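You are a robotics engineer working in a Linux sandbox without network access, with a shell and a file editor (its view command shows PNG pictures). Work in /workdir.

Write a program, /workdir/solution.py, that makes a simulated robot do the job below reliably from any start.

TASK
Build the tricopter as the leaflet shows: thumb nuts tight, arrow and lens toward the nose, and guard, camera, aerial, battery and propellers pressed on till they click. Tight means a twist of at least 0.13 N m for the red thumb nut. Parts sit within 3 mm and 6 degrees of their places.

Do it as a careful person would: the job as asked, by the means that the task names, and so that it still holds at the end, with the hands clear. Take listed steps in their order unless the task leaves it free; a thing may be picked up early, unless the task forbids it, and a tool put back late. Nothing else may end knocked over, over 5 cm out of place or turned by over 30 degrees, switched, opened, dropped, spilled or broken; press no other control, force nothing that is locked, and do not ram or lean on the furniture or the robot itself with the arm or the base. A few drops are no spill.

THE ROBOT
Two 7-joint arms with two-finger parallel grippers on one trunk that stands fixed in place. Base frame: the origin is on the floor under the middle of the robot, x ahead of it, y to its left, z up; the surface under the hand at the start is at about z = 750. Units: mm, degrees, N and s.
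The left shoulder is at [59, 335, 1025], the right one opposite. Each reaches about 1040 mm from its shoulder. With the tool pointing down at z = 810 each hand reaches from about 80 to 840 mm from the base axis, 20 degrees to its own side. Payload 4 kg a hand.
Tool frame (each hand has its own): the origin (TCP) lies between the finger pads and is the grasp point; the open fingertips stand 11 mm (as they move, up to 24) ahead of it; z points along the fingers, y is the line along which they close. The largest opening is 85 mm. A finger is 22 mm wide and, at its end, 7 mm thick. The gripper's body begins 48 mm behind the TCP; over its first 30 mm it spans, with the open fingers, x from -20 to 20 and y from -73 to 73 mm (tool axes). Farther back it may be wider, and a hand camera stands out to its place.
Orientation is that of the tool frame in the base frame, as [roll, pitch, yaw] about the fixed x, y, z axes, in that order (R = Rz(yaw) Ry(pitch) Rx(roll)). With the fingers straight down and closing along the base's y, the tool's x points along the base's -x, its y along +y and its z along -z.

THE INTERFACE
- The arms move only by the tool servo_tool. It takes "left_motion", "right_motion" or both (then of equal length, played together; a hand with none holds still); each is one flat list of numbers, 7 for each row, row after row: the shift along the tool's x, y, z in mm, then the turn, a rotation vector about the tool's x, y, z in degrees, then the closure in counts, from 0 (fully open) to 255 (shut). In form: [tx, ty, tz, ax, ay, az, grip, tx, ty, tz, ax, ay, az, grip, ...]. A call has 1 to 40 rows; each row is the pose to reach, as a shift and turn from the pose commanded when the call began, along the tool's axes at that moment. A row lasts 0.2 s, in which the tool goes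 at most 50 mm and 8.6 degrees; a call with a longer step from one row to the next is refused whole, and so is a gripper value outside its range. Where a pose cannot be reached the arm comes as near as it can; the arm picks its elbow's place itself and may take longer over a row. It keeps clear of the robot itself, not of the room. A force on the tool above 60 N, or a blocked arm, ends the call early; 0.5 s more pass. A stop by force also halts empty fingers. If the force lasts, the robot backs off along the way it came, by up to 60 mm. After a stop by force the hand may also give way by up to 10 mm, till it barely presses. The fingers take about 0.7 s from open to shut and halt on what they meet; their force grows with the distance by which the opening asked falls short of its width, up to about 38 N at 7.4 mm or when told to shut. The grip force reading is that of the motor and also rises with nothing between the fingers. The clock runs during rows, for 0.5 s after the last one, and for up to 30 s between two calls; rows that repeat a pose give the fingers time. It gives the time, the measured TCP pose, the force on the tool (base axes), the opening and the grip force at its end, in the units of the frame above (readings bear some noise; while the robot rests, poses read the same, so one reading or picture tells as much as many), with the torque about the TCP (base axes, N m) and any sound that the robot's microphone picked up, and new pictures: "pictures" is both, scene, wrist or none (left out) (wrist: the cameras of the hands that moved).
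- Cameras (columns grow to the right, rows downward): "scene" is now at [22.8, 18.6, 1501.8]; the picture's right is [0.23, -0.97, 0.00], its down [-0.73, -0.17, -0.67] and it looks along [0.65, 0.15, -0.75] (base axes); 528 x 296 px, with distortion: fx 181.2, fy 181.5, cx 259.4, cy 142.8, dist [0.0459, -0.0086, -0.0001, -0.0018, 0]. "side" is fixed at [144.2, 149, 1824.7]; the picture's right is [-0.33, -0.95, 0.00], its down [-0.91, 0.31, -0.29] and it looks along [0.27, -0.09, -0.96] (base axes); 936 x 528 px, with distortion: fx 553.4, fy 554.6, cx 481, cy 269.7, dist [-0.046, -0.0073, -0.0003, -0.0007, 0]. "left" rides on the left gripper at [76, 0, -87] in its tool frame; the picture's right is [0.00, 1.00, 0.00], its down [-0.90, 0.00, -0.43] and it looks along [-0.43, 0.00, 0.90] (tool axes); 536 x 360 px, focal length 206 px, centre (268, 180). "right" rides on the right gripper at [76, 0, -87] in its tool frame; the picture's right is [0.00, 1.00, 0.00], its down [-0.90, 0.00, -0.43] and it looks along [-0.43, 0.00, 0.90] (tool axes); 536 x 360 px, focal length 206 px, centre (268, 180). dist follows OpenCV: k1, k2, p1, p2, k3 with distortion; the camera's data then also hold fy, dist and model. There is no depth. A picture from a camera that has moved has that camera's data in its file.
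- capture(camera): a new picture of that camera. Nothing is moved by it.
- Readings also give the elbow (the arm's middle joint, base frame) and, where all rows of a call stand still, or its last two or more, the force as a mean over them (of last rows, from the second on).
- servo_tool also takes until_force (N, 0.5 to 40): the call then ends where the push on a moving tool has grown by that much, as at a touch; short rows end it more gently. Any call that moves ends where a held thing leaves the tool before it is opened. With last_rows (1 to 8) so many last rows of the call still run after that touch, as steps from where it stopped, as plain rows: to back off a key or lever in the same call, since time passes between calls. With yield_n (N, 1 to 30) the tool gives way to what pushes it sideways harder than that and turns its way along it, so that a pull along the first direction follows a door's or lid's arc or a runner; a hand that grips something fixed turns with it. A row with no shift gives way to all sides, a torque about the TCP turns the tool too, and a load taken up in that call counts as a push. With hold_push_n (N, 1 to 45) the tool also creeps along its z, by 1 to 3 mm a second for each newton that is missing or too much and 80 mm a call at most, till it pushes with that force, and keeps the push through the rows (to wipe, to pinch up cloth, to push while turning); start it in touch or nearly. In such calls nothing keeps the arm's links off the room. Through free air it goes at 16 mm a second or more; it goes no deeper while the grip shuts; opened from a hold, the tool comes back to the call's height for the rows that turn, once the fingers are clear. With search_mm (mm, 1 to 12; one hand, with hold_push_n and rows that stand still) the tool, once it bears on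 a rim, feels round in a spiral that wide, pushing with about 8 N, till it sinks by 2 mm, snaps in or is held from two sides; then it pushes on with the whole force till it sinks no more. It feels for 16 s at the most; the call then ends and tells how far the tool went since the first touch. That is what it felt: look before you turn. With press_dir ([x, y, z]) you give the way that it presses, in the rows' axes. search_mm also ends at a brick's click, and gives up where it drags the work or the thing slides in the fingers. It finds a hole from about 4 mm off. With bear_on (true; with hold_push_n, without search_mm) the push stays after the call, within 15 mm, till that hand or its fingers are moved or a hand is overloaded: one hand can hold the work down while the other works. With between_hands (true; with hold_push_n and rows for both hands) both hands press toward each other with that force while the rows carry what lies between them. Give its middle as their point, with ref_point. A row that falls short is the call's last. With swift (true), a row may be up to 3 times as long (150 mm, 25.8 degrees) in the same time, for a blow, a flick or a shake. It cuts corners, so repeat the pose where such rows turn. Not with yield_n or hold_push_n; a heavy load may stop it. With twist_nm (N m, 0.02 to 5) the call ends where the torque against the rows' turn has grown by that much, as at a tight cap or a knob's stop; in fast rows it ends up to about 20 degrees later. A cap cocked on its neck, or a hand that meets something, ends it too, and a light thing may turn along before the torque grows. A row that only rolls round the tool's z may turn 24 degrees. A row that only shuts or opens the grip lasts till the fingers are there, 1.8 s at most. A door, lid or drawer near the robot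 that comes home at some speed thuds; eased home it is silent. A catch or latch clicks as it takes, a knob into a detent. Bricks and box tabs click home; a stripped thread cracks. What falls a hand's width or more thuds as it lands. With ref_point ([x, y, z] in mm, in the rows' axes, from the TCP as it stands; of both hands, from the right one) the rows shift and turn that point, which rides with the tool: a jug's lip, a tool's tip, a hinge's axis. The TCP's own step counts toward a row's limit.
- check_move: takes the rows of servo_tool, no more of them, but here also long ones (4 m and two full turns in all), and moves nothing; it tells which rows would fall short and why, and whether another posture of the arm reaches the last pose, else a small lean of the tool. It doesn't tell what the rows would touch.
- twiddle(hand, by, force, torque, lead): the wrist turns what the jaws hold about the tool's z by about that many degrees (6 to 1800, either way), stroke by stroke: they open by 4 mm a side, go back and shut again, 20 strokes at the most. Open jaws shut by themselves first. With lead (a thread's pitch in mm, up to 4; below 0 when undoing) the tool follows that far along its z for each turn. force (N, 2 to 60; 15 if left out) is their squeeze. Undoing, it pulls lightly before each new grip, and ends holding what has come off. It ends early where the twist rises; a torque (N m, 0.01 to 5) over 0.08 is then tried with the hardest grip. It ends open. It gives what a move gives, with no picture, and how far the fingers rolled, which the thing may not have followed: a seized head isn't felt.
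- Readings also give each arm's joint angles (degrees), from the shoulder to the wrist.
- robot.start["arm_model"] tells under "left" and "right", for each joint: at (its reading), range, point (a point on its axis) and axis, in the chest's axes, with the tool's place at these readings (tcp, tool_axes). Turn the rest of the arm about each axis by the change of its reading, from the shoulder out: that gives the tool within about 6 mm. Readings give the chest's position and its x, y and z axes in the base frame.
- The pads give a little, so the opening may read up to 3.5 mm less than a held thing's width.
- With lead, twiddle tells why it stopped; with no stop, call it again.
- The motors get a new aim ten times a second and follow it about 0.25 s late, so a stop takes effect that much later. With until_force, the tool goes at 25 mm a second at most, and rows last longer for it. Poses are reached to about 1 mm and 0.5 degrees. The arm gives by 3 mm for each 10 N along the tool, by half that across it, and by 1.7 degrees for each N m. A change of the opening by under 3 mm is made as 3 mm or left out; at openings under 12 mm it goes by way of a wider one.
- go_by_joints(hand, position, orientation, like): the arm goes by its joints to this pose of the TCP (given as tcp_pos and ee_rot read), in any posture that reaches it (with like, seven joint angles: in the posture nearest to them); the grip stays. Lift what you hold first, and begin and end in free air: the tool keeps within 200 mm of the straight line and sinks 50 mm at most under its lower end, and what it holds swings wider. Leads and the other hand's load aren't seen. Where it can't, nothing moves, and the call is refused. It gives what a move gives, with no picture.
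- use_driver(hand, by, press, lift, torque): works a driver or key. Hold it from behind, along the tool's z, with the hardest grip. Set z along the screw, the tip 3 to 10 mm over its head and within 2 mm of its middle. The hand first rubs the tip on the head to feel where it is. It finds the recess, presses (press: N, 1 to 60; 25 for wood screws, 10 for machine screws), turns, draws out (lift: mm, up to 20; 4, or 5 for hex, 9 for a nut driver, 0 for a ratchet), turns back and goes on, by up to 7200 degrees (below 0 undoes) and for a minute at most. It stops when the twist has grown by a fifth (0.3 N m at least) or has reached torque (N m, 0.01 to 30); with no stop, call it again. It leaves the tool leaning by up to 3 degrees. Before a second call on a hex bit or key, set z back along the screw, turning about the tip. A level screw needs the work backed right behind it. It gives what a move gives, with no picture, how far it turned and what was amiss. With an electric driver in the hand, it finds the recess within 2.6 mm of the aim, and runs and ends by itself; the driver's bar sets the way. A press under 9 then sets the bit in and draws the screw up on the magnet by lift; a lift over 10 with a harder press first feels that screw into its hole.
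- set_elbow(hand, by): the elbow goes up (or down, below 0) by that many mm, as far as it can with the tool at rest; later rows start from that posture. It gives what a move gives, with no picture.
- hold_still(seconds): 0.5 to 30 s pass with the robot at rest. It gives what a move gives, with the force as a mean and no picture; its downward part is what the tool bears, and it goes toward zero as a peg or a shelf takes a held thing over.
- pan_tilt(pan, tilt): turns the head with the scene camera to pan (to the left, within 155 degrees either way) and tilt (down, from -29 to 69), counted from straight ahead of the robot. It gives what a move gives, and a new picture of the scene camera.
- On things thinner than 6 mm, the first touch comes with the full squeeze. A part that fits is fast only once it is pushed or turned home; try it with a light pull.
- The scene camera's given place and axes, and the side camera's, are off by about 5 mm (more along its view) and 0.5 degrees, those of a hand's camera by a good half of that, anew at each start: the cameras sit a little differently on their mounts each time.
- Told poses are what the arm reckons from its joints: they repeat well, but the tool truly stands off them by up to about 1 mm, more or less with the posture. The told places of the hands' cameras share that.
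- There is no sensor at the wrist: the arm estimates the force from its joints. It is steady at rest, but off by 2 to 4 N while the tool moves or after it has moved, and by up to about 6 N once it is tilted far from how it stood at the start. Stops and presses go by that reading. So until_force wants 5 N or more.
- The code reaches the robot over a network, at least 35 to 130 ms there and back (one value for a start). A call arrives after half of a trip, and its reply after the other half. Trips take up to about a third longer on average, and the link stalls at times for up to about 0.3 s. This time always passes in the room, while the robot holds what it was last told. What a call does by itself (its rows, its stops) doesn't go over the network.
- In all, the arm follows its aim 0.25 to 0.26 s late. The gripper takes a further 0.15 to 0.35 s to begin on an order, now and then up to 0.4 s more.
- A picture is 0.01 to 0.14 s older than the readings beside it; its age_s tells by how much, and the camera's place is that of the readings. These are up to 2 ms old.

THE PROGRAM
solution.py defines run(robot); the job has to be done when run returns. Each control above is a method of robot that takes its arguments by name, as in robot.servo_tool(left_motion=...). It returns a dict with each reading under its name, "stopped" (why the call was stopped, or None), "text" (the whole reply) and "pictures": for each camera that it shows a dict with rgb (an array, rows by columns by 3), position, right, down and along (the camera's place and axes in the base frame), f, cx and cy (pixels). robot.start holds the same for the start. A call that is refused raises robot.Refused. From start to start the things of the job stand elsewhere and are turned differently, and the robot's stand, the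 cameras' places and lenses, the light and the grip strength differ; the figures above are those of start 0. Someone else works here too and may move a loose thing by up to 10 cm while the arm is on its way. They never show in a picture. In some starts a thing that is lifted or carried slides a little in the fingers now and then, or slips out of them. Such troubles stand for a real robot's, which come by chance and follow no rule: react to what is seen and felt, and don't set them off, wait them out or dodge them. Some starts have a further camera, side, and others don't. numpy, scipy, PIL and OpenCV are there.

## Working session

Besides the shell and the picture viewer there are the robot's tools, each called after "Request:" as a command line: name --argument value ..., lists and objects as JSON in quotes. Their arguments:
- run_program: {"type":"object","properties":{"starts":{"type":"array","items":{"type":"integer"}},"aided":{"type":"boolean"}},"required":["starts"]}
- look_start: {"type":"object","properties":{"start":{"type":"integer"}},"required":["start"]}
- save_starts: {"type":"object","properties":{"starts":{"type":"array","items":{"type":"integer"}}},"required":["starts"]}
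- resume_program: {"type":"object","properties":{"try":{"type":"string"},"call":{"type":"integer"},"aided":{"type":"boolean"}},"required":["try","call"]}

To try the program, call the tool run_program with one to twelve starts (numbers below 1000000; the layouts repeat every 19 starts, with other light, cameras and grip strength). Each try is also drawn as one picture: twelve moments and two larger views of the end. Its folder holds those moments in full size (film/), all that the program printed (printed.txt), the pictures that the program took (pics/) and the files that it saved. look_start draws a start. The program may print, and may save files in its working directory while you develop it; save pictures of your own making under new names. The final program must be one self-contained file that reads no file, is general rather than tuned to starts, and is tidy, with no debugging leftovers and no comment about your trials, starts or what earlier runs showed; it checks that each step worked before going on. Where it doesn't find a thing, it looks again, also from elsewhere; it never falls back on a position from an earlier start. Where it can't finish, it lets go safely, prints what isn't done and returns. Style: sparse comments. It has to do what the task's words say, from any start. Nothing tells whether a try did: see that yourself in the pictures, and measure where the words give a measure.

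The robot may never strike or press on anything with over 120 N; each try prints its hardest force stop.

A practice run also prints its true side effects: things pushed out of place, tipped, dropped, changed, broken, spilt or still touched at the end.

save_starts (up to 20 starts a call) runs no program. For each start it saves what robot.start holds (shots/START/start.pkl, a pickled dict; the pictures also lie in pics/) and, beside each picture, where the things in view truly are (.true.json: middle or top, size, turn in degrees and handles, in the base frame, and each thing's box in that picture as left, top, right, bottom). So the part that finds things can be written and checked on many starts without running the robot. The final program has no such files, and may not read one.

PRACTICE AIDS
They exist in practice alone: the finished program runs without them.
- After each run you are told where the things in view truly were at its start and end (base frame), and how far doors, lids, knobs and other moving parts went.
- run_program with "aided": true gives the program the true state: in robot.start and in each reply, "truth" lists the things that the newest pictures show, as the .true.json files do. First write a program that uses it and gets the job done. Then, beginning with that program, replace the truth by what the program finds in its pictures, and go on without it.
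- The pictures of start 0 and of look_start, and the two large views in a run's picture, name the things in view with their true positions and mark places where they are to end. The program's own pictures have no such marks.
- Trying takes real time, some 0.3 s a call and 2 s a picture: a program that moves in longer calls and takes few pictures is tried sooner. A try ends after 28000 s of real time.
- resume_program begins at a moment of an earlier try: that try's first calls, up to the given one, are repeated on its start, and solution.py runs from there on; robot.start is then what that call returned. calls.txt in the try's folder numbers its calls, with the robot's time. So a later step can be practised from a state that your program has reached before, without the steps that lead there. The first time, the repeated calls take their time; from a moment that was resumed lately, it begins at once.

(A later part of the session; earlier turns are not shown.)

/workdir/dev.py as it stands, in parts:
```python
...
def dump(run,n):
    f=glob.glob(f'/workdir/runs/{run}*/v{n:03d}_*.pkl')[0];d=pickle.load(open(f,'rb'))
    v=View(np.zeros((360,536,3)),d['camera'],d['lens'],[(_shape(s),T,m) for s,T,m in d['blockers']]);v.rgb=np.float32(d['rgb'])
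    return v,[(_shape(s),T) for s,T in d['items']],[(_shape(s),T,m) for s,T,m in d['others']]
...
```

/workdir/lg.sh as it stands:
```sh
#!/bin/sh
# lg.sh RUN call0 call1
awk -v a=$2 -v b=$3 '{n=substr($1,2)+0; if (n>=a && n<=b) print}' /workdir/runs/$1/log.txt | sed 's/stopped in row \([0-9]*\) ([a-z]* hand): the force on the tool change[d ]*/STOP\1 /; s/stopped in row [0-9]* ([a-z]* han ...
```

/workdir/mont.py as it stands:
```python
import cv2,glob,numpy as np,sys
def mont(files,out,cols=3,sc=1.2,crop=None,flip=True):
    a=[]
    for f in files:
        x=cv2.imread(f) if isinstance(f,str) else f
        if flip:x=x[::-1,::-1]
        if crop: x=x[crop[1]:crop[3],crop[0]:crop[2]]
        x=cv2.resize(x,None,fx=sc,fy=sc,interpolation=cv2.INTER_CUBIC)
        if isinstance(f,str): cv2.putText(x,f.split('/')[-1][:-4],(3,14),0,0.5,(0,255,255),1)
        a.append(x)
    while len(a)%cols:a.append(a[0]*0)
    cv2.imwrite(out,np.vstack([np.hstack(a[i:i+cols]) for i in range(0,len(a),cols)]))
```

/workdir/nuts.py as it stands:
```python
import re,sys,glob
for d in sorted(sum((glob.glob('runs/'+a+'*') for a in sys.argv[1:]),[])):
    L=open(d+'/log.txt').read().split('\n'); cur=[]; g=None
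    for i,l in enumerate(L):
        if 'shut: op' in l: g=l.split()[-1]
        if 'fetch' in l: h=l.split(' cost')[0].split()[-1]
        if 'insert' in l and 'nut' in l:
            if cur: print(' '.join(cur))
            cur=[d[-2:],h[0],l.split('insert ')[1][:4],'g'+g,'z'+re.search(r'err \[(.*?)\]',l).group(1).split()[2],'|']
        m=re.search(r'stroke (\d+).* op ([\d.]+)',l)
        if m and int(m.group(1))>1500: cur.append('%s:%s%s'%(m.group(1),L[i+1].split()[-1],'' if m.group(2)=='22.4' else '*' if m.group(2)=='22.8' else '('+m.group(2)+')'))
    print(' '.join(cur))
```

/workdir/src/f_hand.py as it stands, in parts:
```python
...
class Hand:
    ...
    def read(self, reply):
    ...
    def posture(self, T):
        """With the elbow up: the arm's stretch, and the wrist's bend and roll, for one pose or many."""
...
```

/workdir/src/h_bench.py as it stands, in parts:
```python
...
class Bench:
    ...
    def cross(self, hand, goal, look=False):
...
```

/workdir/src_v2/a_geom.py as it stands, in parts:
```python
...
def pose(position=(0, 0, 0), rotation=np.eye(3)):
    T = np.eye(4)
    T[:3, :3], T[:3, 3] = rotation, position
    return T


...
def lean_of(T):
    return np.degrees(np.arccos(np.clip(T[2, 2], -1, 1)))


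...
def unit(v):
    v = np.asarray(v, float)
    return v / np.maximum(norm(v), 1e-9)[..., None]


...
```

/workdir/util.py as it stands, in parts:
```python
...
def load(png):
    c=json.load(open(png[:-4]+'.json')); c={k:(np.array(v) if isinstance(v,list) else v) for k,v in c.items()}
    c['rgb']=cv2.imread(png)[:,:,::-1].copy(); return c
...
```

```bash
cd /workdir; ./lg.sh 018_start35 468 497 | grep -v stock; ./lg.sh 018_start36 385 411 | grep -v stock; ./lg.sh 018_start27 400 425 | grep -v stock; for x in "35 480" "36 393" "27 410"; do set -- $x; awk -v n=$2 '/^== /{p=($2==n)} p' runs/018_start$1/replies.txt | cut -c1-420; done
```

```text
[468 1207s] relocate propeller [0.86] 0.86 moved [-0.47 -0.52  0.01] -0.2 z 749.76
[471 1212s]  shut: op 12.9 of 12.8 err [-0.38  0.01  0.55] f [ 2.5 -0.4  0.8] 36.9
[471 1212s]  taken 0.71 1.0 94 [0.21 0.02 0.02 0.   0.01 0.1 ]
[472 1217s]  hold 0.64 93 [ 0.    0.04  0.01 -0.01  0.   -0.13] free 0.63 [ 0.36  0.16 -1.05 -0.09  0.47 -0.39] op 12.9
[472 1217s]  arm 0.72 134 [ 0.25  0.16 -0.01  0.   -0.01  0.6 ] [0.35 0.42 0.48 0.2  0.2  0.28]
[472 1217s]  off [-0.04 -1.17 -0.3 ] [0.2  0.23 0.55]
[473 1219s]  hold 0.7 93 [ 0.01  0.05  0.06 -0.    0.05 -0.05] free 0.76 [ 0.05 -0.01  0.22 -0.44  0.56  0.16] op 12.9
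[473 1219s]  arm 0.71 137 [-0.02  0.16 -0.02  0.   -0.01  0.33] [0.31 0.4  0.48 0.2  0.2  0.27]
[473 1219s]  off [-0.19  0.23  0.98] [-0.31  0.16  0.17]
[474 1221s]  hold 0.74 93 [-0.02  0.02 -0.01 -0.    0.   -0.04] free 0.76 [-0.15  0.04  0.13 -0.2  -0.12 -0.05] op 12.9
[474 1221s]  arm 0.75 144 [ 0.1   0.17 -0.02  0.   -0.01  0.12] [0.3  0.42 0.48 0.2  0.2  0.27]
[474 1221s]  off [-0.22 -0.16 -0.61] [ 0.32 -0.25 -0.28]
[476 1226s]  insert tail propeller err [-0.37  0.21  1.99] [2.3 0.8 2.7] STOP12 
[477 1228s]  press 25 went [ 0.1  0.  -1. ] [1.6 0.1 0.6] STOP8 heard: snap True
[477 1228s]  done tail propeller err [-0.27  0.21  0.99] clicked True tight False
[479 1232s]  seated 0.84 1.0 140 [ 0.11 -0.26  0.08 -0.77 -0.49  0.21] [0.59 0.23 1.2 ]
[479 1232s] CHECKPOINT 18 real 2561
[479 1232s] fetch propeller left cost 1.5 tip [0. 0. 3.] at [ 363.28 -285.7   749.55]
[480 1235s] TROUBLE Trouble the left hand fell short on its way (None)
[493 1279s] CHECKPOINT 18 real 2630
[493 1279s] fetch propeller left cost 1.8 tip [0. 0. 3.] at [ 363.62 -285.28  749.49]
[495 1293s] TROUBLE Trouble the left hand fell short on its way (None)
[385 961s]  hold 0.81 135 [-0.16 -0.16  0.11  0.    0.13 -0.28] free 0.81 [-0.69 -0.14  0.74 -0.26 -0.17 -0.57] op 45.2
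[385 961s]  frame 0.82 179 [ 0.22  0.19 -0.3   0.   -0.01  0.11] [0.21 0.16 0.28 0.13]
[385 961s]  off [-0.19 -0.4   0.55] [-0.02  0.06 -0.13]
[387 966s]  insert guard err [0.19 0.29 1.72] [-0.9  0.4  4.8]  
[388 969s]  press 25 went [ 0.2 -0.1 -1.3] [-0.4 -0.4  0.4] STOP9 heard: snap True
[388 969s]  done guard err [0.39 0.19 0.42] clicked True tight False
[390 972s]  seated 0.73 1.0 160 [-0.02 -0.44  0.26  0.18  0.57  0.06] [0.57 0.38 0.81]
[390 972s] CHECKPOINT 13 real 1983
[390 972s] fetch aerial right cost 6.0 tip [-6.  0. 16.] at [744.8  -62.79 756.62]
[393 988s] TROUBLE Trouble the right hand fell short on its way (None)
[408 1042s] CHECKPOINT 13 real 2104
[408 1042s] fetch aerial right cost 6.2 tip [-6.  0.  8.] at [745.44 -63.37 756.23]
[410 1077s] TROUBLE Trouble the right hand fell short on its way (None)
[400 976s]  insert guard err [ 0.89 -0.32  7.28] [1.4 0.5 1. ] STOP9 
[401 984s]  search err [2.29 1.18 2.28] [ 0.4 -1.6  0.9] SANK went: [1.0, 1.0, 0.3]
[402 986s]  press 25 went [-0.4 -1.1 -1.3] [ 0.8 -0.5  1.2] STOP12 heard: snap True
[402 986s]  done guard err [1.89 0.08 0.98] clicked True tight False
[404 990s]  seated 0.77 1.0 160 [ 1.08  0.42  0.22 -0.39  0.32 -0.05] [0.57 0.4  0.82]
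[404 990s] CHECKPOINT 13 real 2063
[404 990s] fetch aerial right cost 4.9 tip [-3.  0. 22.] at [468.01 -88.46 756.64]
[405 998s] relocate aerial [0.91] 0.95 moved [ 0.57 -0.37 -0.11] -10.3 z 756.53
[408 1003s]  shut: op 12.9 of 13.2 err [-0.42  0.46 -0.11] f [0.9 0.5 2.1] 39.8
[408 1003s]  taken 0.93 0.85 47 [-0.21  0.16  0.    0.01 -0.   -0.03]
[410 1016s] TROUBLE Trouble the right hand fell short on its way (None)
[411 1019s] TROUBLE Lost the aerial slipped
[415 1039s] perched 0.01 [-1.15 -0.69 -0.76 -0.26 -0.27  0.18]
[415 1039s] examine aerial [(0.83, array([  7.12,  32.56, -31.21]), -90, 90)]
[415 1039s] CHECKPOINT 13 real 2130
[415 1039s] fetch aerial right cost 4.0 tip [ 3.  0. 22.] at [398.45 -32.86 756.73]
[416 1046s] relocate aerial [0.7] 0.79 moved [ 0.19  0.11 -0.18] 0.8 z 756.55
[419 1051s]  shut: op 12.9 of 13.2 err [-0.2   0.28 -0.46] f [1.2 1.3 1.3] 40.0
[419 1051s]  taken 0.59 1.0 54 [-0.35  0.09 -0.    0.04  0.02  0.12]
[420 1058s]  hold 0.68 55 [-0.08  0.05 -0.1   0.02  0.08  0.06] free 0.7 [ 0.57  0.03 -0.04  0.1   1.16  0.1 ] op 12.9
[422 1063s]  set down [0.98 0.44 2.08] None [-2.   0.3  6.3]
[424 1066s] relocate aerial [0.59, 0.59, 0.5] 0.59 moved [ 1.31 -1.06  0.04] -0.0 z 750.04
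[424 1066s] CHECKPOINT 13 real 2170
[424 1066s] fetch aerial right cost 0.2 tip [ 0.  0. 23.] at [621.31 -11.06 750.04]
[425 1073s] relocate aerial [0.57, 0.59, 0.5] 0.79 moved [-0.35  0.29  0.  ] 1.9 z 750.04
== 480 servo_tool {'left_motion': 15, 'pictures': 'wrist'} 
t: 1234.7
left_tcp_pos: [363.1, -274.4, 818.8]
left_ee_rot: [-179.8, 0.0, 9.6]
left_wrist_force: [1.4, -0.3, 1.4]
left_wrist_torque: [-0.02, 0.05, 0.05]
left_opening: 20.7
left_gripper_force: 0.1
left_joint angles: [81.3, 72.1, 66.5, 44.6, -60.7, 87.5, -50.9]
left_elbow: [129.8, -66.1, 1149.1]
left hand out of reach, approached as far as the arm can: row 9 (row 9: the arm would meet the other arm; short by 10.0 mm and 0.0 degrees)
right_tcp_pos: [421.0, -399.9, 950.9]
right_ee_rot: [-179.9, -0.1, 120.1]
right_wrist_force: [1.2, -0.6, -0.4]
right_wrist_torque: [0.24, 0.31, -0.04]
right_opening: 0.0
right_gripper_force: 29.3
right_joint angles: [-57.7, 65.2, -108.5, 107.1, 60.4, 98.8, 64.2]
right_elbow: [250.9, -658.0, 1207.1]
left joints allow a turn about the tool's z of: [240.0, -50.0]
chest position: [0.1, 0.1, 1024.8]
chest axes: [[1.0, 0.0, 0.0], [0.0, 1.0, 0.0], [0.0, 0.0, 1.0]]
head pan, tilt: [10.9, 58.3]
== 393 servo_tool {'right_motion': 16, 'pictures': 'wrist'} 
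t: 988.3
left_tcp_pos: [420.2, 400.3, 949.7]
left_ee_rot: [179.9, -0.1, -119.9]
left_wrist_force: [1.4, 1.1, 0.1]
left_wrist_torque: [-0.3, 0.39, 0.22]
left_opening: 17.7
left_gripper_force: 0.0
left_joint angles: [25.1, 17.5, 46.5, 110.0, -14.7, 58.7, 147.7]
left_elbow: [182.0, 281.0, 1425.2]
right_tcp_pos: [702.2, -75.8, 823.4]
right_ee_rot: [-136.2, -32.0, -24.2]
right_wrist_force: [-0.4, 1.7, 1.9]
right_wrist_torque: [-0.27, -0.03, -0.12]
right_opening: 21.7
right_gripper_force: 0.0
right_joint angles: [-10.4, 57.8, -37.9, 103.2, 174.4, 20.6, 176.4]
right_elbow: [407.0, -401.1, 1251.9]
right hand out of reach, approached as far as the arm can: row 3 (row 3: joint 5, 7 at its end (1 is at the shoulder); short by 3.0 mm and 4.0 degrees)
right joints allow a turn about the tool's z of: [360.0, 0.0]
chest position: [0.1, 0.1, 1024.6]
chest axes: [[1.0, 0.0, 0.0], [0.0, 1.0, 0.0], [0.0, 0.0, 1.0]]
head pan, tilt: [3.5, 54.8]
== 410 servo_tool {'right_motion': 27, 'pictures': 'none'} 
t: 1016.1
left_tcp_pos: [419.9, 400.3, 950.0]
left_ee_rot: [180.0, 0.0, -119.9]
left_wrist_force: [0.6, 0.5, 0.0]
left_wrist_torque: [-0.15, 0.15, 0.05]
left_opening: 17.3
left_gripper_force: 0.0
left_joint angles: [37.7, 22.9, 66.1, 110.6, -23.8, 61.8, 158.2]
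left_elbow: [200.0, 234.0, 1410.1]
right_tcp_pos: [406.0, -87.4, 820.6]
right_ee_rot: [164.3, 36.8, -105.0]
right_wrist_force: [1.8, 1.8, -0.3]
right_wrist_torque: [-0.34, 0.23, 0.24]
right_opening: 12.9
right_gripper_force: 39.4
right_joint angles: [-22.8, 118.8, -130.4, 117.6, 89.8, 98.8, 175.2]
right_elbow: [396.0, -488.0, 826.1]
right hand out of reach, approached as far as the arm can: row 26 (row 26: joint 7 at its end (1 is at the shoulder); short by 1.0 mm and 6.0 degrees)
right joints allow a turn about the tool's z of: [350.0, 0.0]
chest position: [-0.1, -0.0, 1024.7]
chest axes: [[1.0, 0.0, 0.0], [0.0, 1.0, 0.0], [0.0, 0.0, 1.0]]
head pan, tilt: [12.3, 53.3]
```

```bash
cd /workdir; cat > t19.py <<'E'
from dev import *
import re
class Rb:
    def __init__(s,st):s.start=pickle.load(open(f'shots/{st}/start.pkl','rb'))
H={n:Hand(Rb(0),n) for n in('left','right')}
print({n:(h.shoulder,Rb(0).start['arm_model'][n]['range']) for n,h in H.items()})
rows=[]
for d in sorted(sum((glob.glob('runs/'+a+'*') for a in sys.argv[1:]),[])):
    for blk in open(d+'/replies.txt').read().split('== ')[1:]:
        n='left' if 'left_motion' in blk else 'right'
        g=lambda k:np.array(eval(re.search(n+'_'+k+r': (\[.*?\])',blk).group(1)))
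        try:T=pose(g('tcp_pos'),Rotation.from_euler('xyz',g('ee_rot'),degrees=True).as_matrix());j=g('joint angles');e=g('elbow')
        except Exception: continue
        h=H[n];st,b,r=h.posture(T)
        span=T[:3,3]-309.5*T[:3,2]-h.shoulder;out=unit(span);up=unit(Z-out*out[2]);ev=e-h.shoulder;sw=np.degrees(np.arctan2(np.cross(up,ev)@out,up@ev))*h.side
        rows.append((d[5:],int(blk.split()[0]),n,st,b,r,j,e,sw,180-lean_of(T),T,'out of reach' in blk))
pickle.dump(rows,open('/tmp/post.pkl','wb'))
A=np.array([(r[3],r[4],r[5],r[6][5],r[6][6],r[7][2],r[8],r[9],r[6][4]) for r in rows])
print(len(A),'elbow z pct',np.percentile(A[:,5],[0,0.1,1,5,50]),'swivel',np.percentile(A[:,6],[0,1,10,50,90,99,100]))
last=None
for r in rows:
    if (r[7][2]<1000 or r[11] or abs(r[6][6])>168 or abs(r[6][4])>160) and (r[0],r[1]-1)!=last: print(r[0],r[1],r[2][0],'st %.0f bend %.0f roll %.0f'%r[3:6],r[6],'elbow',r[7][2],'sw %.0f tilt %.0f'%r[8:10],r[10][:3,3].round(),'SHORT'*r[11])
    if (r[7][2]<1000 or abs(r[6][6])>168 or abs(r[6][4])>160): last=(r[0],r[1])
E
python t19.py 016 018 | cut -c1-220
```

```text
{'left': (array([  58.97,  335.22, 1024.9 ]), [[-175.0, 175.0], [-126.0, 126.0], [-175.0, 175.0], [2.0, 145.0], [-175.0, 175.0], [-117.0, 117.0], [-175.0, 175.0]]), 'right': (array([  57.53, -334.78, 1024.9 ]), [[-175.0,
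7766 elbow z pct [ 826.1  1079.96 1120.8  1154.1  1237.  ] swivel [-138.69  -72.85  -55.73    6.02   56.53   69.45   81.01]
016_start19 156 l st 524 bend 46 roll 149 [ 47.1  45.5  27.2  91.9 -25.4  49.  170. ] elbow 1318.0 sw 18 tilt 0 [500.  67. 800.] 
016_start19 161 l st 525 bend 46 roll 148 [ 48.2  45.8  29.   91.7 -27.   49.7 170.8] elbow 1316.1 sw 20 tilt 0 [501.  67. 800.] 
016_start19 166 l st 524 bend 46 roll 148 [ 47.3  45.4  27.2  91.8 -25.2  49.  169.9] elbow 1317.9 sw 19 tilt 0 [501.  67. 800.] 
016_start19 171 l st 524 bend 46 roll 148 [ 48.5  46.   29.6  91.9 -27.7  49.7 171.5] elbow 1315.1 sw 20 tilt 0 [500.  67. 799.] 
016_start19 176 l st 523 bend 46 roll 148 [ 47.6  45.6  28.1  92.  -26.3  49.2 170.5] elbow 1317.1 sw 19 tilt 0 [500.  67. 800.] 
016_start19 247 l st 565 bend 51 roll 156 [ 46.6  48.1  16.3  82.  -15.   52.1 168.3] elbow 1303.9 sw 11 tilt 0 [500.  -7. 800.] 
016_start19 252 l st 565 bend 51 roll 156 [ 50.4  48.9  23.3  82.3 -21.6  53.4 173.3] elbow 1300.1 sw 17 tilt 0 [500.  -7. 801.] 
016_start19 257 l st 564 bend 51 roll 157 [ 51.3  49.2  25.3  82.3 -23.6  53.8 175. ] elbow 1298.0 sw 18 tilt 0 [500.  -6. 800.] 
016_start19 262 l st 564 bend 51 roll 157 [ 51.1  49.   25.1  82.5 -23.8  53.7 175.3] elbow 1299.1 sw 18 tilt 0 [500.  -6. 801.] 
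016_start19 267 l st 565 bend 52 roll 157 [ 51.4  49.2  25.5  82.3 -23.7  53.9 174.9] elbow 1298.1 sw 18 tilt 0 [500.  -6. 800.] 
016_start19 272 l st 565 bend 51 roll 157 [ 51.3  49.1  25.3  82.4 -23.8  53.8 175.3] elbow 1298.1 sw 18 tilt 0 [500.  -7. 801.] 
016_start19 277 l st 565 bend 52 roll 157 [ 51.3  49.3  25.2  82.1 -23.2  54.  174.6] elbow 1296.9 sw 18 tilt 0 [500.  -7. 800.] 
016_start19 282 l st 564 bend 51 roll 157 [ 51.4  49.2  25.3  82.4 -23.5  53.7 175.1] elbow 1298.0 sw 18 tilt 0 [500.  -6. 800.] 
016_start19 364 r st 552 bend 49 roll -147 [  23.    51.6  -33.9   84.    32.5   54.4 -171.5] elbow 1289.0 sw -27 tilt 0 [464.  30. 799.] 
016_start20 163 l st 522 bend 46 roll 148 [ 49.7  46.2  31.6  92.3 -29.4  49.9 172.7] elbow 1314.0 sw 22 tilt 0 [500.  68. 800.] 
016_start20 168 l st 522 bend 46 roll 149 [ 45.7  44.9  25.   92.2 -23.9  48.1 168.6] elbow 1321.0 sw 17 tilt 0 [500.  68. 800.] 
016_start20 264 l st 513 bend 45 roll 143 [ 56.5  45.3  32.7  94.4 -30.2  49.3 168.4] elbow 1318.1 sw 22 tilt 0 [463.  31. 802.] 
016_start20 269 l st 513 bend 44 roll 143 [ 59.   46.6  37.5  94.6 -34.9  51.  172. ] elbow 1311.1 sw 26 tilt 0 [464.  31. 801.] 
016_start20 274 l st 513 bend 45 roll 143 [ 56.5  45.2  32.7  94.5 -30.2  49.3 168.4] elbow 1318.9 sw 22 tilt 0 [463.  31. 802.] 
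016_start20 279 l st 513 bend 44 roll 143 [ 59.1  46.5  37.4  94.7 -34.5  50.8 172.1] elbow 1312.2 sw 26 tilt 0 [464.  31. 801.] 
016_start20 284 l st 513 bend 45 roll 143 [ 56.5  45.4  32.8  94.5 -30.5  49.2 168.6] elbow 1318.0 sw 22 tilt 0 [463.  31. 800.] 
016_start20 289 l st 513 bend 44 roll 143 [ 58.1  46.   35.9  94.7 -33.6  50.2 171.4] elbow 1315.1 sw 25 tilt 0 [464.  31. 802.] 
016_start20 308 l st 401 bend 50 roll 174 [  4.5  13.8  -0.5 116.1   0.3  50.1 175. ] elbow 1433.2 sw -0 tilt 0 [400. 300. 922.] 
016_start20 310 l st 675 bend 81 roll 177 [ -3.3  53.  -16.   47.2  12.5  81.1 171.6] elbow 1278.8 sw -15 tilt 0 [700. 300. 923.] 
016_start21 232 l st 529 bend 47 roll 151 [ 45.4  46.3  28.4  90.6 -26.5  50.1 173.3] elbow 1312.9 sw 20 tilt 0 [516.  82. 800.] 
016_start21 237 l st 530 bend 47 roll 151 [ 43.5  45.7  25.1  90.4 -23.5  49.3 170.9] elbow 1317.1 sw 17 tilt 0 [516.  81. 800.] 
016_start21 309 l st 545 bend 49 roll 157 [ 32.3  46.2  15.8  86.5 -15.1  49.5 169.3] elbow 1314.9 sw 11 tilt 0 [552. 118. 800.] 
016_start21 314 l st 546 bend 49 roll 157 [ 36.9  47.2  24.   86.6 -22.8  51.1 175. ] elbow 1309.1 sw 17 tilt 0 [552. 118. 800.] 
016_start21 319 l st 545 bend 49 roll 157 [ 36.7  47.   23.3  86.7 -21.7  50.8 174.2] elbow 1309.9 sw 16 tilt 0 [552. 118. 800.] 
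016_start21 324 l st 545 bend 49 roll 157 [ 36.4  47.   22.8  86.8 -21.6  50.6 174.1] elbow 1310.1 sw 16 tilt 0 [553. 118. 800.] 
016_start21 329 l st 546 bend 49 roll 156 [ 36.3  46.9  22.5  86.5 -20.8  50.7 173.4] elbow 1310.1 sw 15 tilt 0 [553. 118. 800.] 
016_start21 334 l st 546 bend 49 roll 156 [ 36.1  46.9  22.1  86.6 -20.5  50.6 173.2] elbow 1311.0 sw 15 tilt 0 [552. 118. 800.] 
016_start21 339 l st 546 bend 49 roll 156 [ 37.2  47.1  24.1  86.6 -22.4  51.2 174.7] elbow 1308.9 sw 17 tilt 0 [552. 118. 800.] 
016_start21 344 l st 545 bend 49 roll 157 [ 37.   47.1  23.9  86.6 -22.4  51.  174.9] elbow 1309.0 sw 17 tilt 0 [553. 118. 801.] 
016_start21 349 l st 546 bend 49 roll 156 [ 36.8  47.2  23.4  86.5 -21.8  50.9 173.9] elbow 1309.1 sw 16 tilt 0 [552. 118. 799.] 
016_start22 143 l st 531 bend 47 roll 150 [ 46.5  46.7  29.9  90.3 -27.5  50.7 172.7] elbow 1311.0 sw 21 tilt 0 [516.  80. 800.] 
016_start22 149 l st 530 bend 47 roll 150 [ 42.7  45.3  23.1  90.4 -21.3  48.8 168.3] elbow 1319.0 sw 16 tilt 0 [515.  80. 800.] 
016_start22 153 l st 530 bend 47 roll 150 [ 45.8  46.4  28.9  90.4 -26.8  50.3 172.4] elbow 1313.0 sw 20 tilt 0 [516.  80. 800.] 
016_start22 449 l st 399 bend 50 roll 174 [  5.7  13.4   1.2 116.4  -0.5  49.9 175.6] elbow 1433.7 sw -0 tilt 0 [399. 300. 923.] 
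016_start22 451 l st 673 bend 80 roll 177 [ -3.2  52.7 -15.9  47.9  12.4  80.6 171.5] elbow 1281.2 sw -15 tilt 0 [699. 299. 922.] 
016_start23 310 l st 543 bend 48 roll 156 [ 33.2  45.9  16.5  87.  -15.4  49.1 168.5] elbow 1316.1 sw 11 tilt 0 [550. 117. 801.] 
016_start23 315 l st 545 bend 49 roll 156 [ 38.1  47.2  25.5  86.8 -23.8  51.5 175.1] elbow 1309.0 sw 18 tilt 0 [550. 117. 801.] 
016_start23 459 l st 402 bend 50 roll 174 [  5.   13.7   0.2 116.    0.   50.3 175.1] elbow 1433.9 sw -0 tilt 0 [401. 300. 924.] 
016_start24 161 l st 623 bend 60 roll 152 [ 43.7  57.5  34.9  67.  -32.   64.5 171.9] elbow 1247.9 sw 28 tilt 0 [603.  43. 802.] 
016_start24 244 l st 572 bend 52 roll 155 [ 38.7  49.7  23.2  80.3 -22.   54.5 171.1] elbow 1295.0 sw 17 tilt 0 [564.  81. 800.] 
016_start24 249 l st 573 bend 52 roll 155 [ 37.5  49.5  21.   80.  -20.   54.1 169.7] elbow 1296.0 sw 15 tilt 0 [566.  80. 800.] 
016_start24 259 l st 573 bend 52 roll 154 [ 38.6  49.8  22.9  80.  -21.4  54.5 170.5] elbow 1294.0 sw 17 tilt 0 [565.  80. 800.] 
016_start24 389 l st 592 bend 55 roll 144 [ 40.   54.7  37.3  75.5 -34.4  61.  168.1] elbow 1265.0 sw 29 tilt 0 [603. 117. 800.] 
016_start24 597 r st 740 bend 95 roll 47 [41.8 80.  -3.7  2.2  0.  94.2 47.2] elbow 1097.9 sw -42 tilt 5 [600. 184. 832.] SHORT
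018_start27 410 r st 388 bend 45 roll -52 [ -22.8  118.8 -130.4  117.6   89.8   98.8  175.2] elbow 826.1 sw -139 tilt 40 [406. -87. 821.] SHORT
018_start27 415 r st 458 bend 41 roll -130 [   7.1   46.1  -53.3  104.2   45.9   53.7 -170.9] elbow 1319.9 sw -37 tilt 0 [396. -45. 829.] 
018_start30 209 l st 400 bend 50 roll 174 [  5.1  13.8   0.4 116.2   0.   49.9 175. ] elbow 1432.9 sw -0 tilt 0 [400. 300. 922.] 
018_start30 245 l st 400 bend 50 roll 174 [ -9.4  14.7 -17.2 115.8   5.6  50.  169.1] elbow 1432.0 sw -5 tilt 0 [400. 300. 922.] 
018_start30 247 l st 675 bend 81 roll 177 [ -3.2  53.1 -16.1  47.1  12.8  81.2 171.4] elbow 1279.1 sw -15 tilt 0 [700. 301. 923.] 
018_start35 480 l st 690 bend 75 roll -73 [ 81.3  72.1  66.5  44.6 -60.7  87.5 -50.9] elbow 1149.1 sw 61 tilt 0 [ 363. -274.  819.] SHORT
018_start35 484 l st 400 bend 50 roll 174 [  5.4  13.6   0.6 116.3  -0.1  50.1 175.2] elbow 1434.0 sw -0 tilt 0 [400. 300. 923.] 
018_start35 486 l st 674 bend 81 roll 177 [ -2.9  52.8 -15.7  47.5  12.7  81.  171.3] elbow 1280.1 sw -15 tilt 0 [699. 300. 922.] 
018_start35 495 l st 691 bend 76 roll -72 [ 68.7  63.1  16.9  43.3 -15.5  75.2 -64.9] elbow 1213.2 sw 13 tilt 0 [ 363. -276.  822.] SHORT
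018_start35 510 l st 691 bend 75 roll -72 [ 67.9  63.3  14.   43.2 -12.6  74.7 -66.2] elbow 1212.1 sw 10 tilt 0 [ 363. -275.  818.] SHORT
018_start35 525 l st 692 bend 76 roll -72 [ 72.4  64.6  29.8  43.1 -27.4  77.2 -60.1] elbow 1203.2 sw 25 tilt 0 [ 364. -276.  820.] SHORT
018_start36 392 r st 467 bend 26 roll 91 [-12.6  59.1 -42.9 102.4 159.5  19.  176.5] elbow 1243.9 sw -37 tilt 50 [698. -75. 822.] 
018_start36 399 l st 400 bend 50 roll 174 [  5.2  13.6   0.7 116.3  -0.3  50.  175.7] elbow 1434.0 sw -0 tilt 0 [400. 300. 923.] 
018_start36 406 r st 402 bend 50 roll 174 [ 38.8  15.8  42.1 117.2 166.4 -51.7  10.8] elbow 1428.0 sw 12 tilt 0 [ 400. -300.  923.] 
018_start36 409 r st 489 bend 21 roll 77 [-12.9  51.9 -33.4  97.8 171.9   4.2 172.4] elbow 1287.1 sw -26 tilt 46 [ 719. -134.  843.] 
018_start36 412 r st 438 bend 57 roll 130 [ 33.   20.4  58.2 110.2 160.1 -60.3 -26. ] elbow 1417.1 sw 21 tilt 0 [ 420. -401.  950.] 
018_start36 423 r st 453 bend 54 roll 148 [ 59.8  22.8  38.  107.3 163.3 -55.4 -14.6] elbow 1410.9 sw 15 tilt 0 [ 399. -120.  923.] 
018_start36 426 r st 492 bend 19 roll 77 [ -7.2  51.4 -31.2  97.3 169.2   5.1 171.1] elbow 1289.8 sw -25 tilt 46 [712. -94. 842.] 
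018_start36 435 l st 674 bend 80 roll 177 [ -5.8  53.8 -23.9  47.5  19.3  81.7 168.4] elbow 1275.0 sw -21 tilt 0 [700. 301. 922.] 
018_start36 440 r st 402 bend 50 roll 174 [ 39.   15.9  42.4 117.2 166.3 -51.7  10.9] elbow 1427.9 sw 13 tilt 0 [ 400. -300.  923.] 
018_start36 443 r st 488 bend 20 roll 76 [-12.8  51.5 -33.3  98.  170.4   3.7 173.6] elbow 1288.9 sw -26 tilt 45 [ 716. -134.  843.] 
```

View /workdir/runs/018_start30/film.png

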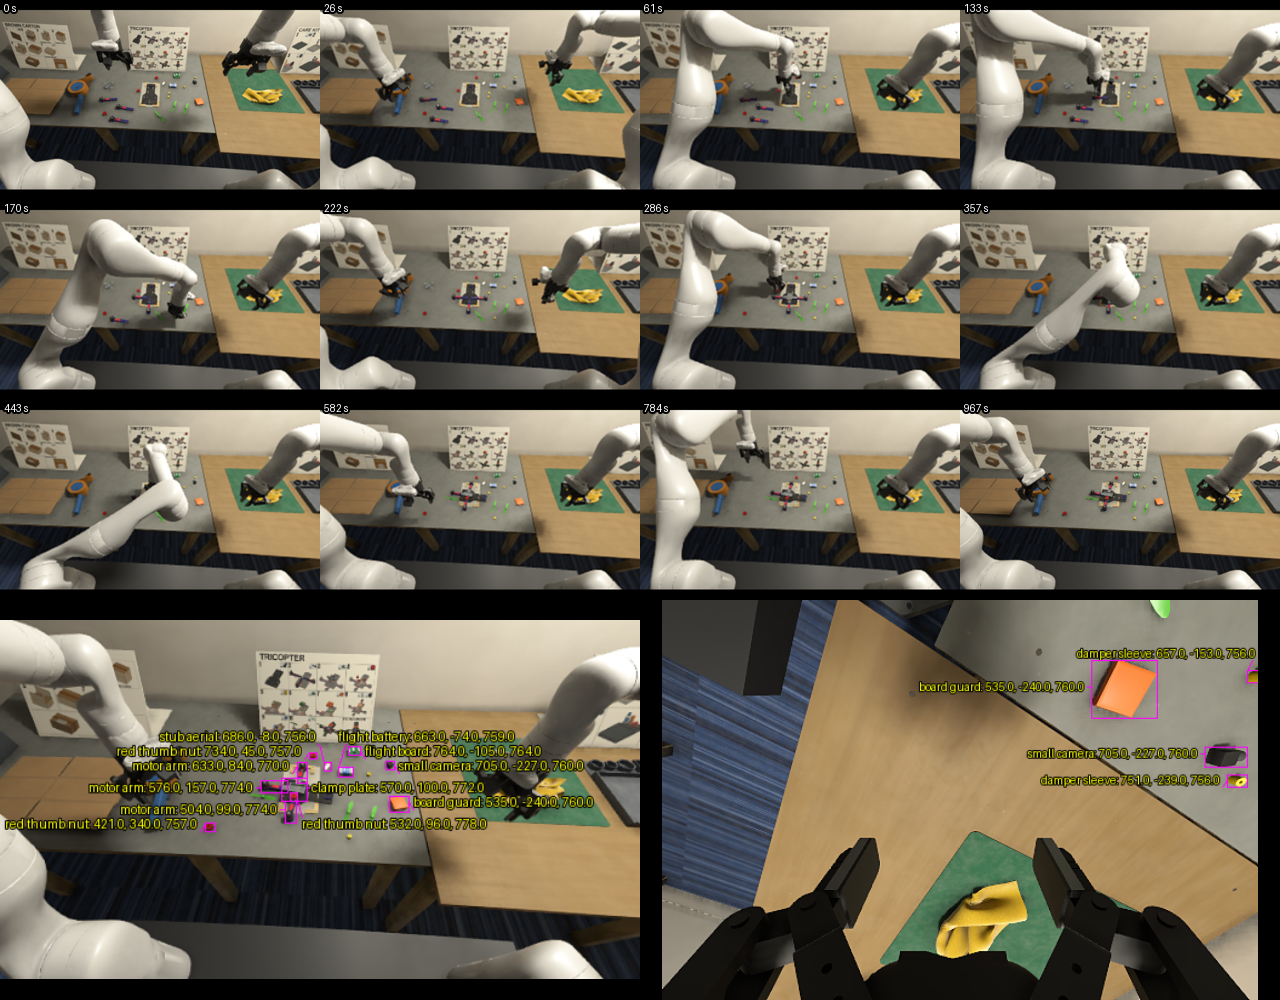

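```bash
cd /workdir; ./lg.sh 018_start30 95 202 170 | grep -v "stock\|hold\|  off"
```

```text
[97 333s]   stroke 690 err [1.07 0.09 2.29] f [-0.5  0.3 -0.3] op 22.4 j7 112.4 None 
[98 335s]    twist -0.05
[102 343s]   stroke 870 err [1.17 0.29 2.79] f [-3.4  0.5  0.1] op 22.4 j7 112.8 None 
[103 344s]    twist 0.03
[107 352s]   stroke 1050 err [ 1.67 -0.21  1.89] f [-5.9  1.8  1.4] op 22.4 j7 112.8 None 
[108 353s]    twist 0.04
[112 362s]   stroke 1230 err [1.27 0.09 1.59] f [ 1.4  1.6 -0.1] op 22.4 j7 112.6 None 
[113 363s]    twist 0.14
[117 371s]   stroke 1410 err [0.97 0.39 1.79] f [-6.   2.1  1.3] op 22.4 j7 113.2 None 
[118 372s]    twist -0.05
[122 381s]   stroke 1590 err [ 1.77 -0.01  0.99] f [-3.   3.5  0.2] op 22.4 j7 112.7 None 
[123 384s]    twist 0.02
[127 392s]   stroke 1770 err [ 1.07 -0.01  0.09] f [ 1.1 -0.2  1.9] op 22.4 j7 112.0 None 
[128 394s]    twist -0.15
[132 401s]   stroke 1950 err [ 1.27  0.49 -0.11] f [-1.5 -0.8  0.4] op 22.4 j7 112.7 None 
[133 402s]    twist -0.11
[137 411s]   stroke 2040 err [0.87 0.89 0.19] f [-1.4  4.5  0.9] op 22.4 j7 86.7 None 
[138 413s]    twist -0.17
[142 420s]   stroke 2130 err [0.97 0.09 0.19] f [-0.4 -0.6 -0.4] op 22.4 j7 94.1 None 
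[143 422s]    twist -0.03
[147 429s]   stroke 2220 err [ 0.97 -1.21 -0.21] f [ 0.  -0.8 -0.9] op 22.8 j7 95.1 None 
[148 430s]    twist 0.08
[152 438s]   stroke 2310 err [ 0.77 -1.11 -0.11] f [-1.8 -0.9  0.3] op 22.8 j7 96.1 None 
[153 440s]    twist -0.09
[157 447s]   stroke 2400 err [ 0.57 -1.11 -0.11] f [-0.2  0.2  0.1] op 22.8 j7 97.2 None 
[158 448s]    twist 0.08
[162 456s]   stroke 2490 err [ 0.67 -0.31 -0.71] f [-1.1 -1.4 -0.3] op 22.8 j7 98.0 None 
[163 458s]    twist 0.1
[167 464s]   stroke 2580 err [ 0.57 -2.81  3.09] f [-1.   0.2  0.2] op 0.0 j7 22.2 stopped in row 2 (left hand): the held thing left the tool; the commanded pose is now t
[168 465s]    twist 0.1
[172 472s]   stroke 2670 err [ 0.67 -2.21  2.89] f [-0.7  0.2  0.6] op 0.0 j7 20.9 stopped in row 2 (left hand): the held thing left the tool; the commanded pose is now t
[173 474s]    twist 0.0
[178 484s] TROUBLE Lost a thumb nut did not take
[182 502s] perched 0.8 [-0.48  1.35 -4.67  1.39  0.16 -0.82]
[182 502s] examine thumb nut [(0.8, array([-0.48,  1.35, -4.67]), -1, 1)]
[182 502s] CHECKPOINT 4 real 1116
[182 502s] fetch thumb nut left cost 1.7 tip [ 0.  0. 10.] at [550.69  43.81 765.44]
[183 510s] relocate thumb nut [0.88] 0.89 moved [ 0.01 -0.11  0.13] -0.2 z 765.57
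[186 515s]  shut: op 22.8 of 22.5 err [0.1  0.18 0.41] f [-1.  -0.1  0.6] 41.2
[186 515s]  taken 0.86 1.0 59 [-0.11  0.09 -0.03  0.02 -0.01 -0.  ]
[187 520s]  frame 0.13 614 [-0.21  0.2  -0.69 -0.   -0.    0.19] [0.23 0.17 0.44 0.34]
[189 523s]  insert tail thumb nut err [ 1.39 -0.3   5.51] [-1.7 -0.8  0.4] STOP7 
[190 526s]   stroke 150 err [-0.11 -0.2   6.31] f [-5.1 -0.9  1.1] op 22.4 j7 130.4 None 
[191 528s]    twist 0.19
[195 535s]   stroke 330 err [4.39 2.   6.91] f [ 2.   0.2 -0.4] op 22.8 j7 106.8 None 
[196 537s]    twist 0.16
[201 546s] TROUBLE Lost a thumb nut did not take
```

```bash
cd /workdir; awk '/^== /{p=($2>=158 && $2<=178)} p' runs/018_start30/replies.txt | grep "^==\|left_tcp\|left_ee\|left_wrist\|left_open\|stopped\|heard\|left_gripper" | tr '\n' ' ' | sed 's/== /\n/g; s/left_//g; s/servo_tool//g; s/wrist_//g; s/, .pictures.: .none.//g' | cut -c1-330; python nuts.py 018 | sed 's/(22.[0-9])//g; s/\*//g; s/1590:[^ ]* 1770:[^ ]* //' | cut -c1-220
```

```text
158  {'motion': 1}  tcp_pos: [550.3, 41.2, 801.4] ee_rot: [179.9, 0.0, -90.1] force: [-1.1, 0.1, 0.1] torque: [0.08, 0.22, -0.32] opening: 30.4 gripper_force: 0.1 
159  {'motion': 5}  tcp_pos: [549.7, 41.3, 801.8] ee_rot: [179.9, -0.1, 0.3] force: [-1.0, 0.0, -1.7] torque: [0.18, -0.15, -0.06] opening: 30.4 gripper_force: 0.1 
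160  {'motion': 2}  tcp_pos: [550.5, 41.7, 801.3] ee_rot: [179.9, 0.0, -0.1] force: [-1.7, 0.1, -1.7] torque: [0.05, -0.23, -0.13] opening: 30.4 gripper_force: 0.1 
161  {'motion': 1}  tcp_pos: [550.7, 43.1, 801.2] ee_rot: [180.0, 0.0, -0.1] force: [-1.6, 2.2, -1.4] torque: [0.26, -0.18, -0.05] opening: 22.8 gripper_force: 41.4 
162  {'motion': 13}  tcp_pos: [550.4, 42.1, 800.8] ee_rot: [-179.9, 0.0, -89.9] force: [-1.1, -1.4, -0.3] torque: [0.42, 0.0, -0.21] opening: 22.8 gripper_force: 40.8 
163  {'motion': 1}  tcp_pos: [550.4, 42.1, 800.8] ee_rot: [-179.9, 0.0, -90.4] force: [-0.8, -1.0, -0.2] torque: [0.38, -0.04, -0.31] opening: 30.8 gripper_force: 0.1 
164  {'motion': 5}  tcp_pos: [550.7, 41.9, 800.9] ee_rot: [180.0, 0.1, -0.1] force: [-1.4, -0.4, -0.1] torque: [0.31, -0.18, -0.2] opening: 30.8 gripper_force: 0.2 
165  {'motion': 2}  tcp_pos: [550.6, 42.1, 801.7] ee_rot: [180.0, 0.1, -0.3] force: [-1.6, -0.3, 0.0] torque: [0.2, -0.15, -0.23] opening: 30.8 gripper_force: 0.0 
166  {'motion': 1}  tcp_pos: [550.7, 42.7, 802.3] ee_rot: [-180.0, 0.0, 0.1] force: [-0.9, 1.3, 0.9] torque: [0.33, -0.06, -0.13] opening: 22.8 gripper_force: 40.9 
167  {'motion': 13}  tcp_pos: [550.3, 39.6, 804.6] ee_rot: [180.0, -0.1, -10.6] force: [-1.0, 0.2, 0.2] torque: [0.33, 0.19, -0.11] opening: 0.0 gripper_force: 32.5 stopped in row 2 (left hand): the held thing left the tool; the commanded pose is now the measured one 
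168  {'motion': 1}  tcp_pos: [550.3, 39.6, 804.6] ee_rot: [180.0, -0.1, -10.5] force: [-0.7, -0.7, 0.1] torque: [0.22, 0.07, -0.21] opening: 30.8 gripper_force: 0.1 
169  {'motion': 5}  tcp_pos: [550.6, 39.8, 804.6] ee_rot: [179.8, -0.3, 79.6] force: [-0.3, -0.1, -1.1] torque: [0.24, 0.08, -0.01] opening: 30.8 gripper_force: 0.1 
170  {'motion': 11}  tcp_pos: [550.6, 42.0, 801.5] ee_rot: [179.6, 0.2, -0.3] force: [-1.2, 0.1, -0.8] torque: [0.16, 0.09, -0.19] opening: 30.8 gripper_force: 0.1 
171  {'motion': 1}  tcp_pos: [550.9, 42.8, 802.2] ee_rot: [179.8, 0.2, 0.2] force: [-2.4, 2.0, 1.7] torque: [0.22, 0.01, -0.3] opening: 22.8 gripper_force: 40.5 
172  {'motion': 13}  tcp_pos: [550.4, 40.2, 804.4] ee_rot: [179.7, 0.0, -8.6] force: [-0.7, 0.2, 0.6] torque: [0.16, 0.07, 0.08] opening: 0.0 gripper_force: 33.0 stopped in row 2 (left hand): the held thing left the tool; the commanded pose is now the measured one 
173  {'motion': 1}  tcp_pos: [550.4, 40.2, 804.3] ee_rot: [179.7, 0.0, -8.6] force: [-0.2, 0.5, -0.1] torque: [0.14, 0.18, 0.08] opening: 30.8 gripper_force: 0.0 
174  {'motion': 5}  tcp_pos: [550.5, 40.4, 804.0] ee_rot: [179.8, 0.2, 81.3] force: [-1.8, -0.1, 1.9] torque: [0.11, -0.21, -0.14] opening: 30.8 gripper_force: 0.1 
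175  {'motion': 12}  tcp_pos: [550.6, 41.9, 801.8] ee_rot: [-180.0, 0.3, 0.1] force: [-1.2, -0.9, -0.4] torque: [0.33, -0.09, -0.12] opening: 30.8 gripper_force: 0.0 
176  {'motion': 1}  tcp_pos: [550.5, 40.6, 804.7] ee_rot: [179.7, 0.3, 0.1] force: [-1.2, -0.1, 1.1] torque: [0.31, -0.07, -0.01] opening: 0.0 gripper_force: 32.7 stopped in row 1 (left hand): the held thing left the tool; the commanded pose is now the measured one 
177  {'motion': 1}  tcp_pos: [550.5, 40.6, 804.6] ee_rot: [179.7, 0.3, 0.1] force: [-0.9, 0.1, 0.5] torque: [0.28, -0.05, -0.06] opening: 30.8 gripper_force: 0.1 
178  {'motion': 8, 'pictures': 'wrist'}  tcp_pos: [550.5, 40.8, 846.6] ee_rot: [179.7, 0.3, 0.1] force: [-0.4, 0.0, -0.7] torque: [0.27, 0.09, -0.28] opening: 30.8 gripper_force: 0.1 

26 l righ g31.7 z4.99 | 1950:-0.01 2040:-0.02 2130:-0.01 2220:0.25 2310:0.14 2400:0.2
26 l tail g31.7 z4.39 | 1950:0.05 2040:0.07 2130:0.04 2220:0.15 2310:0.28 2400:0.19
26 l left g31.6 z4.76 | 1950:-0.01 2040:0.03 2130:0.01 2220:0.22 2310:0.17 2400:0.07
27 l tail g39.4 z3.91 | 1950:0.08 2040:0.09 2130:-0.01 2220:0.18 2310:0.28 2400:0.12
27 r righ g39.8 z4.99 | 1950:-0.05 2040:0.11 2130:0.0 2220:0.13 2310:0.13 2400:0.16
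27 l left g39.4 z4.15 | 1950:0.1 2040:-0.05 2130:0.03 2220:-0.03 2310:-0.01 2400:0.17 2490:0.14 2580:0.14
28 l left g37.1 z4.5 |
29 l righ g30.0 z4.11 | 1950:-0.15 2040:-0.01 2130:-0.05 2220:0.21 2310:0.15 2400:0.22
29 l tail g29.5 z3.93 | 1950:0.07 2040:-0.01 2130:0.04 2220:0.2 2310:0.18 2400:0.16
29 l left g30.2 z4.82 | 1950:0.1 2040:-0.06 2130:-0.02 2220:0.09 2310:0.12 2400:0.08 2490:0.08 2580:0.02 2670:0.03 2760:0.12
30 l righ g40.8 z3.79 | 1950:-0.11 2040:-0.17 2130:-0.03 2220:0.08 2310:-0.09 2400:0.08 2490:0.1 2580:0.1(0.0) 2670:0.0(0.0)
30 l tail g41.2 z5.51 |
31 l left g44.4 z3.78 | 1950:0.03 2040:-0.02 2130:0.09 2220:0.08 2310:0.27 2400:0.31
31 l tail g44.3 z4.7 | 1950:-0.02 2040:-0.01 2130:0.0 2220:0.25 2310:0.22 2400:0.13
31 l righ g44.6 z4.49 | 1950:-0.03 2040:0.0 2130:-0.01 2220:0.31 2310:0.35 2400:0.25

33 r tail g32.8 z4.54 | 1950:-0.05 2040:-0.01 2130:0.11 2220:0.2 2310:0.23 2400:0.14
33 r left g33.5 z4.73 | 1950:-0.05 2040:0.04 2130:0.01 2220:0.16 2310:0.34 2400:0.29
33 l righ g32.9 z4.41 | 1950:-0.08 2040:-0.01 2130:0.0 2220:-0.05 2310:0.03 2400:0.17 2490:0.14 2580:0.22
34 l righ g35.5 z4.16 | 1950:-0.07 2040:-0.01 2130:-0.02 2220:0.18 2310:0.08 2400:0.18
34 l tail g35.8 z4.17 | 1950:0.02 2040:-0.01 2130:-0.02 2220:0.2 2310:0.16 2400:0.17
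34 l left g35.8 z4.5 | 1950:0.01 2040:-0.03 2130:0.04 2220:0.04 2310:0.08 2400:0.08 2490:0.17 2580:0.12
35 l left g36.7 z4.21 | 1950:-0.07 2040:-0.06 2130:0.02 2220:0.19 2310:0.19 2400:0.14
35 r tail g37.2 z5.28 | 1950:0.06 2040:-0.03 2130:-0.02 2220:0.14 2310:0.17 2400:0.12
35 r righ g37.3 z5.07 | 1950:0.0 2040:0.0 2130:0.05 2220:0.24 2310:0.13 2400:0.12
36 l left g32.9 z4.29 | 1950:-0.08 2040:-0.02 2130:-0.01 2220:0.21 2310:0.22 2400:0.21
36 r righ g32.3 z4.87 | 1950:-0.05 2040:-0.07 2130:-0.02 2220:0.22 2310:0.23 2400:0.24
36 r tail g32.9 z4.7 | 1950:-0.02 2040:0.0 2130:-0.02 2220:0.11 2310:0.2 2400:0.14
```

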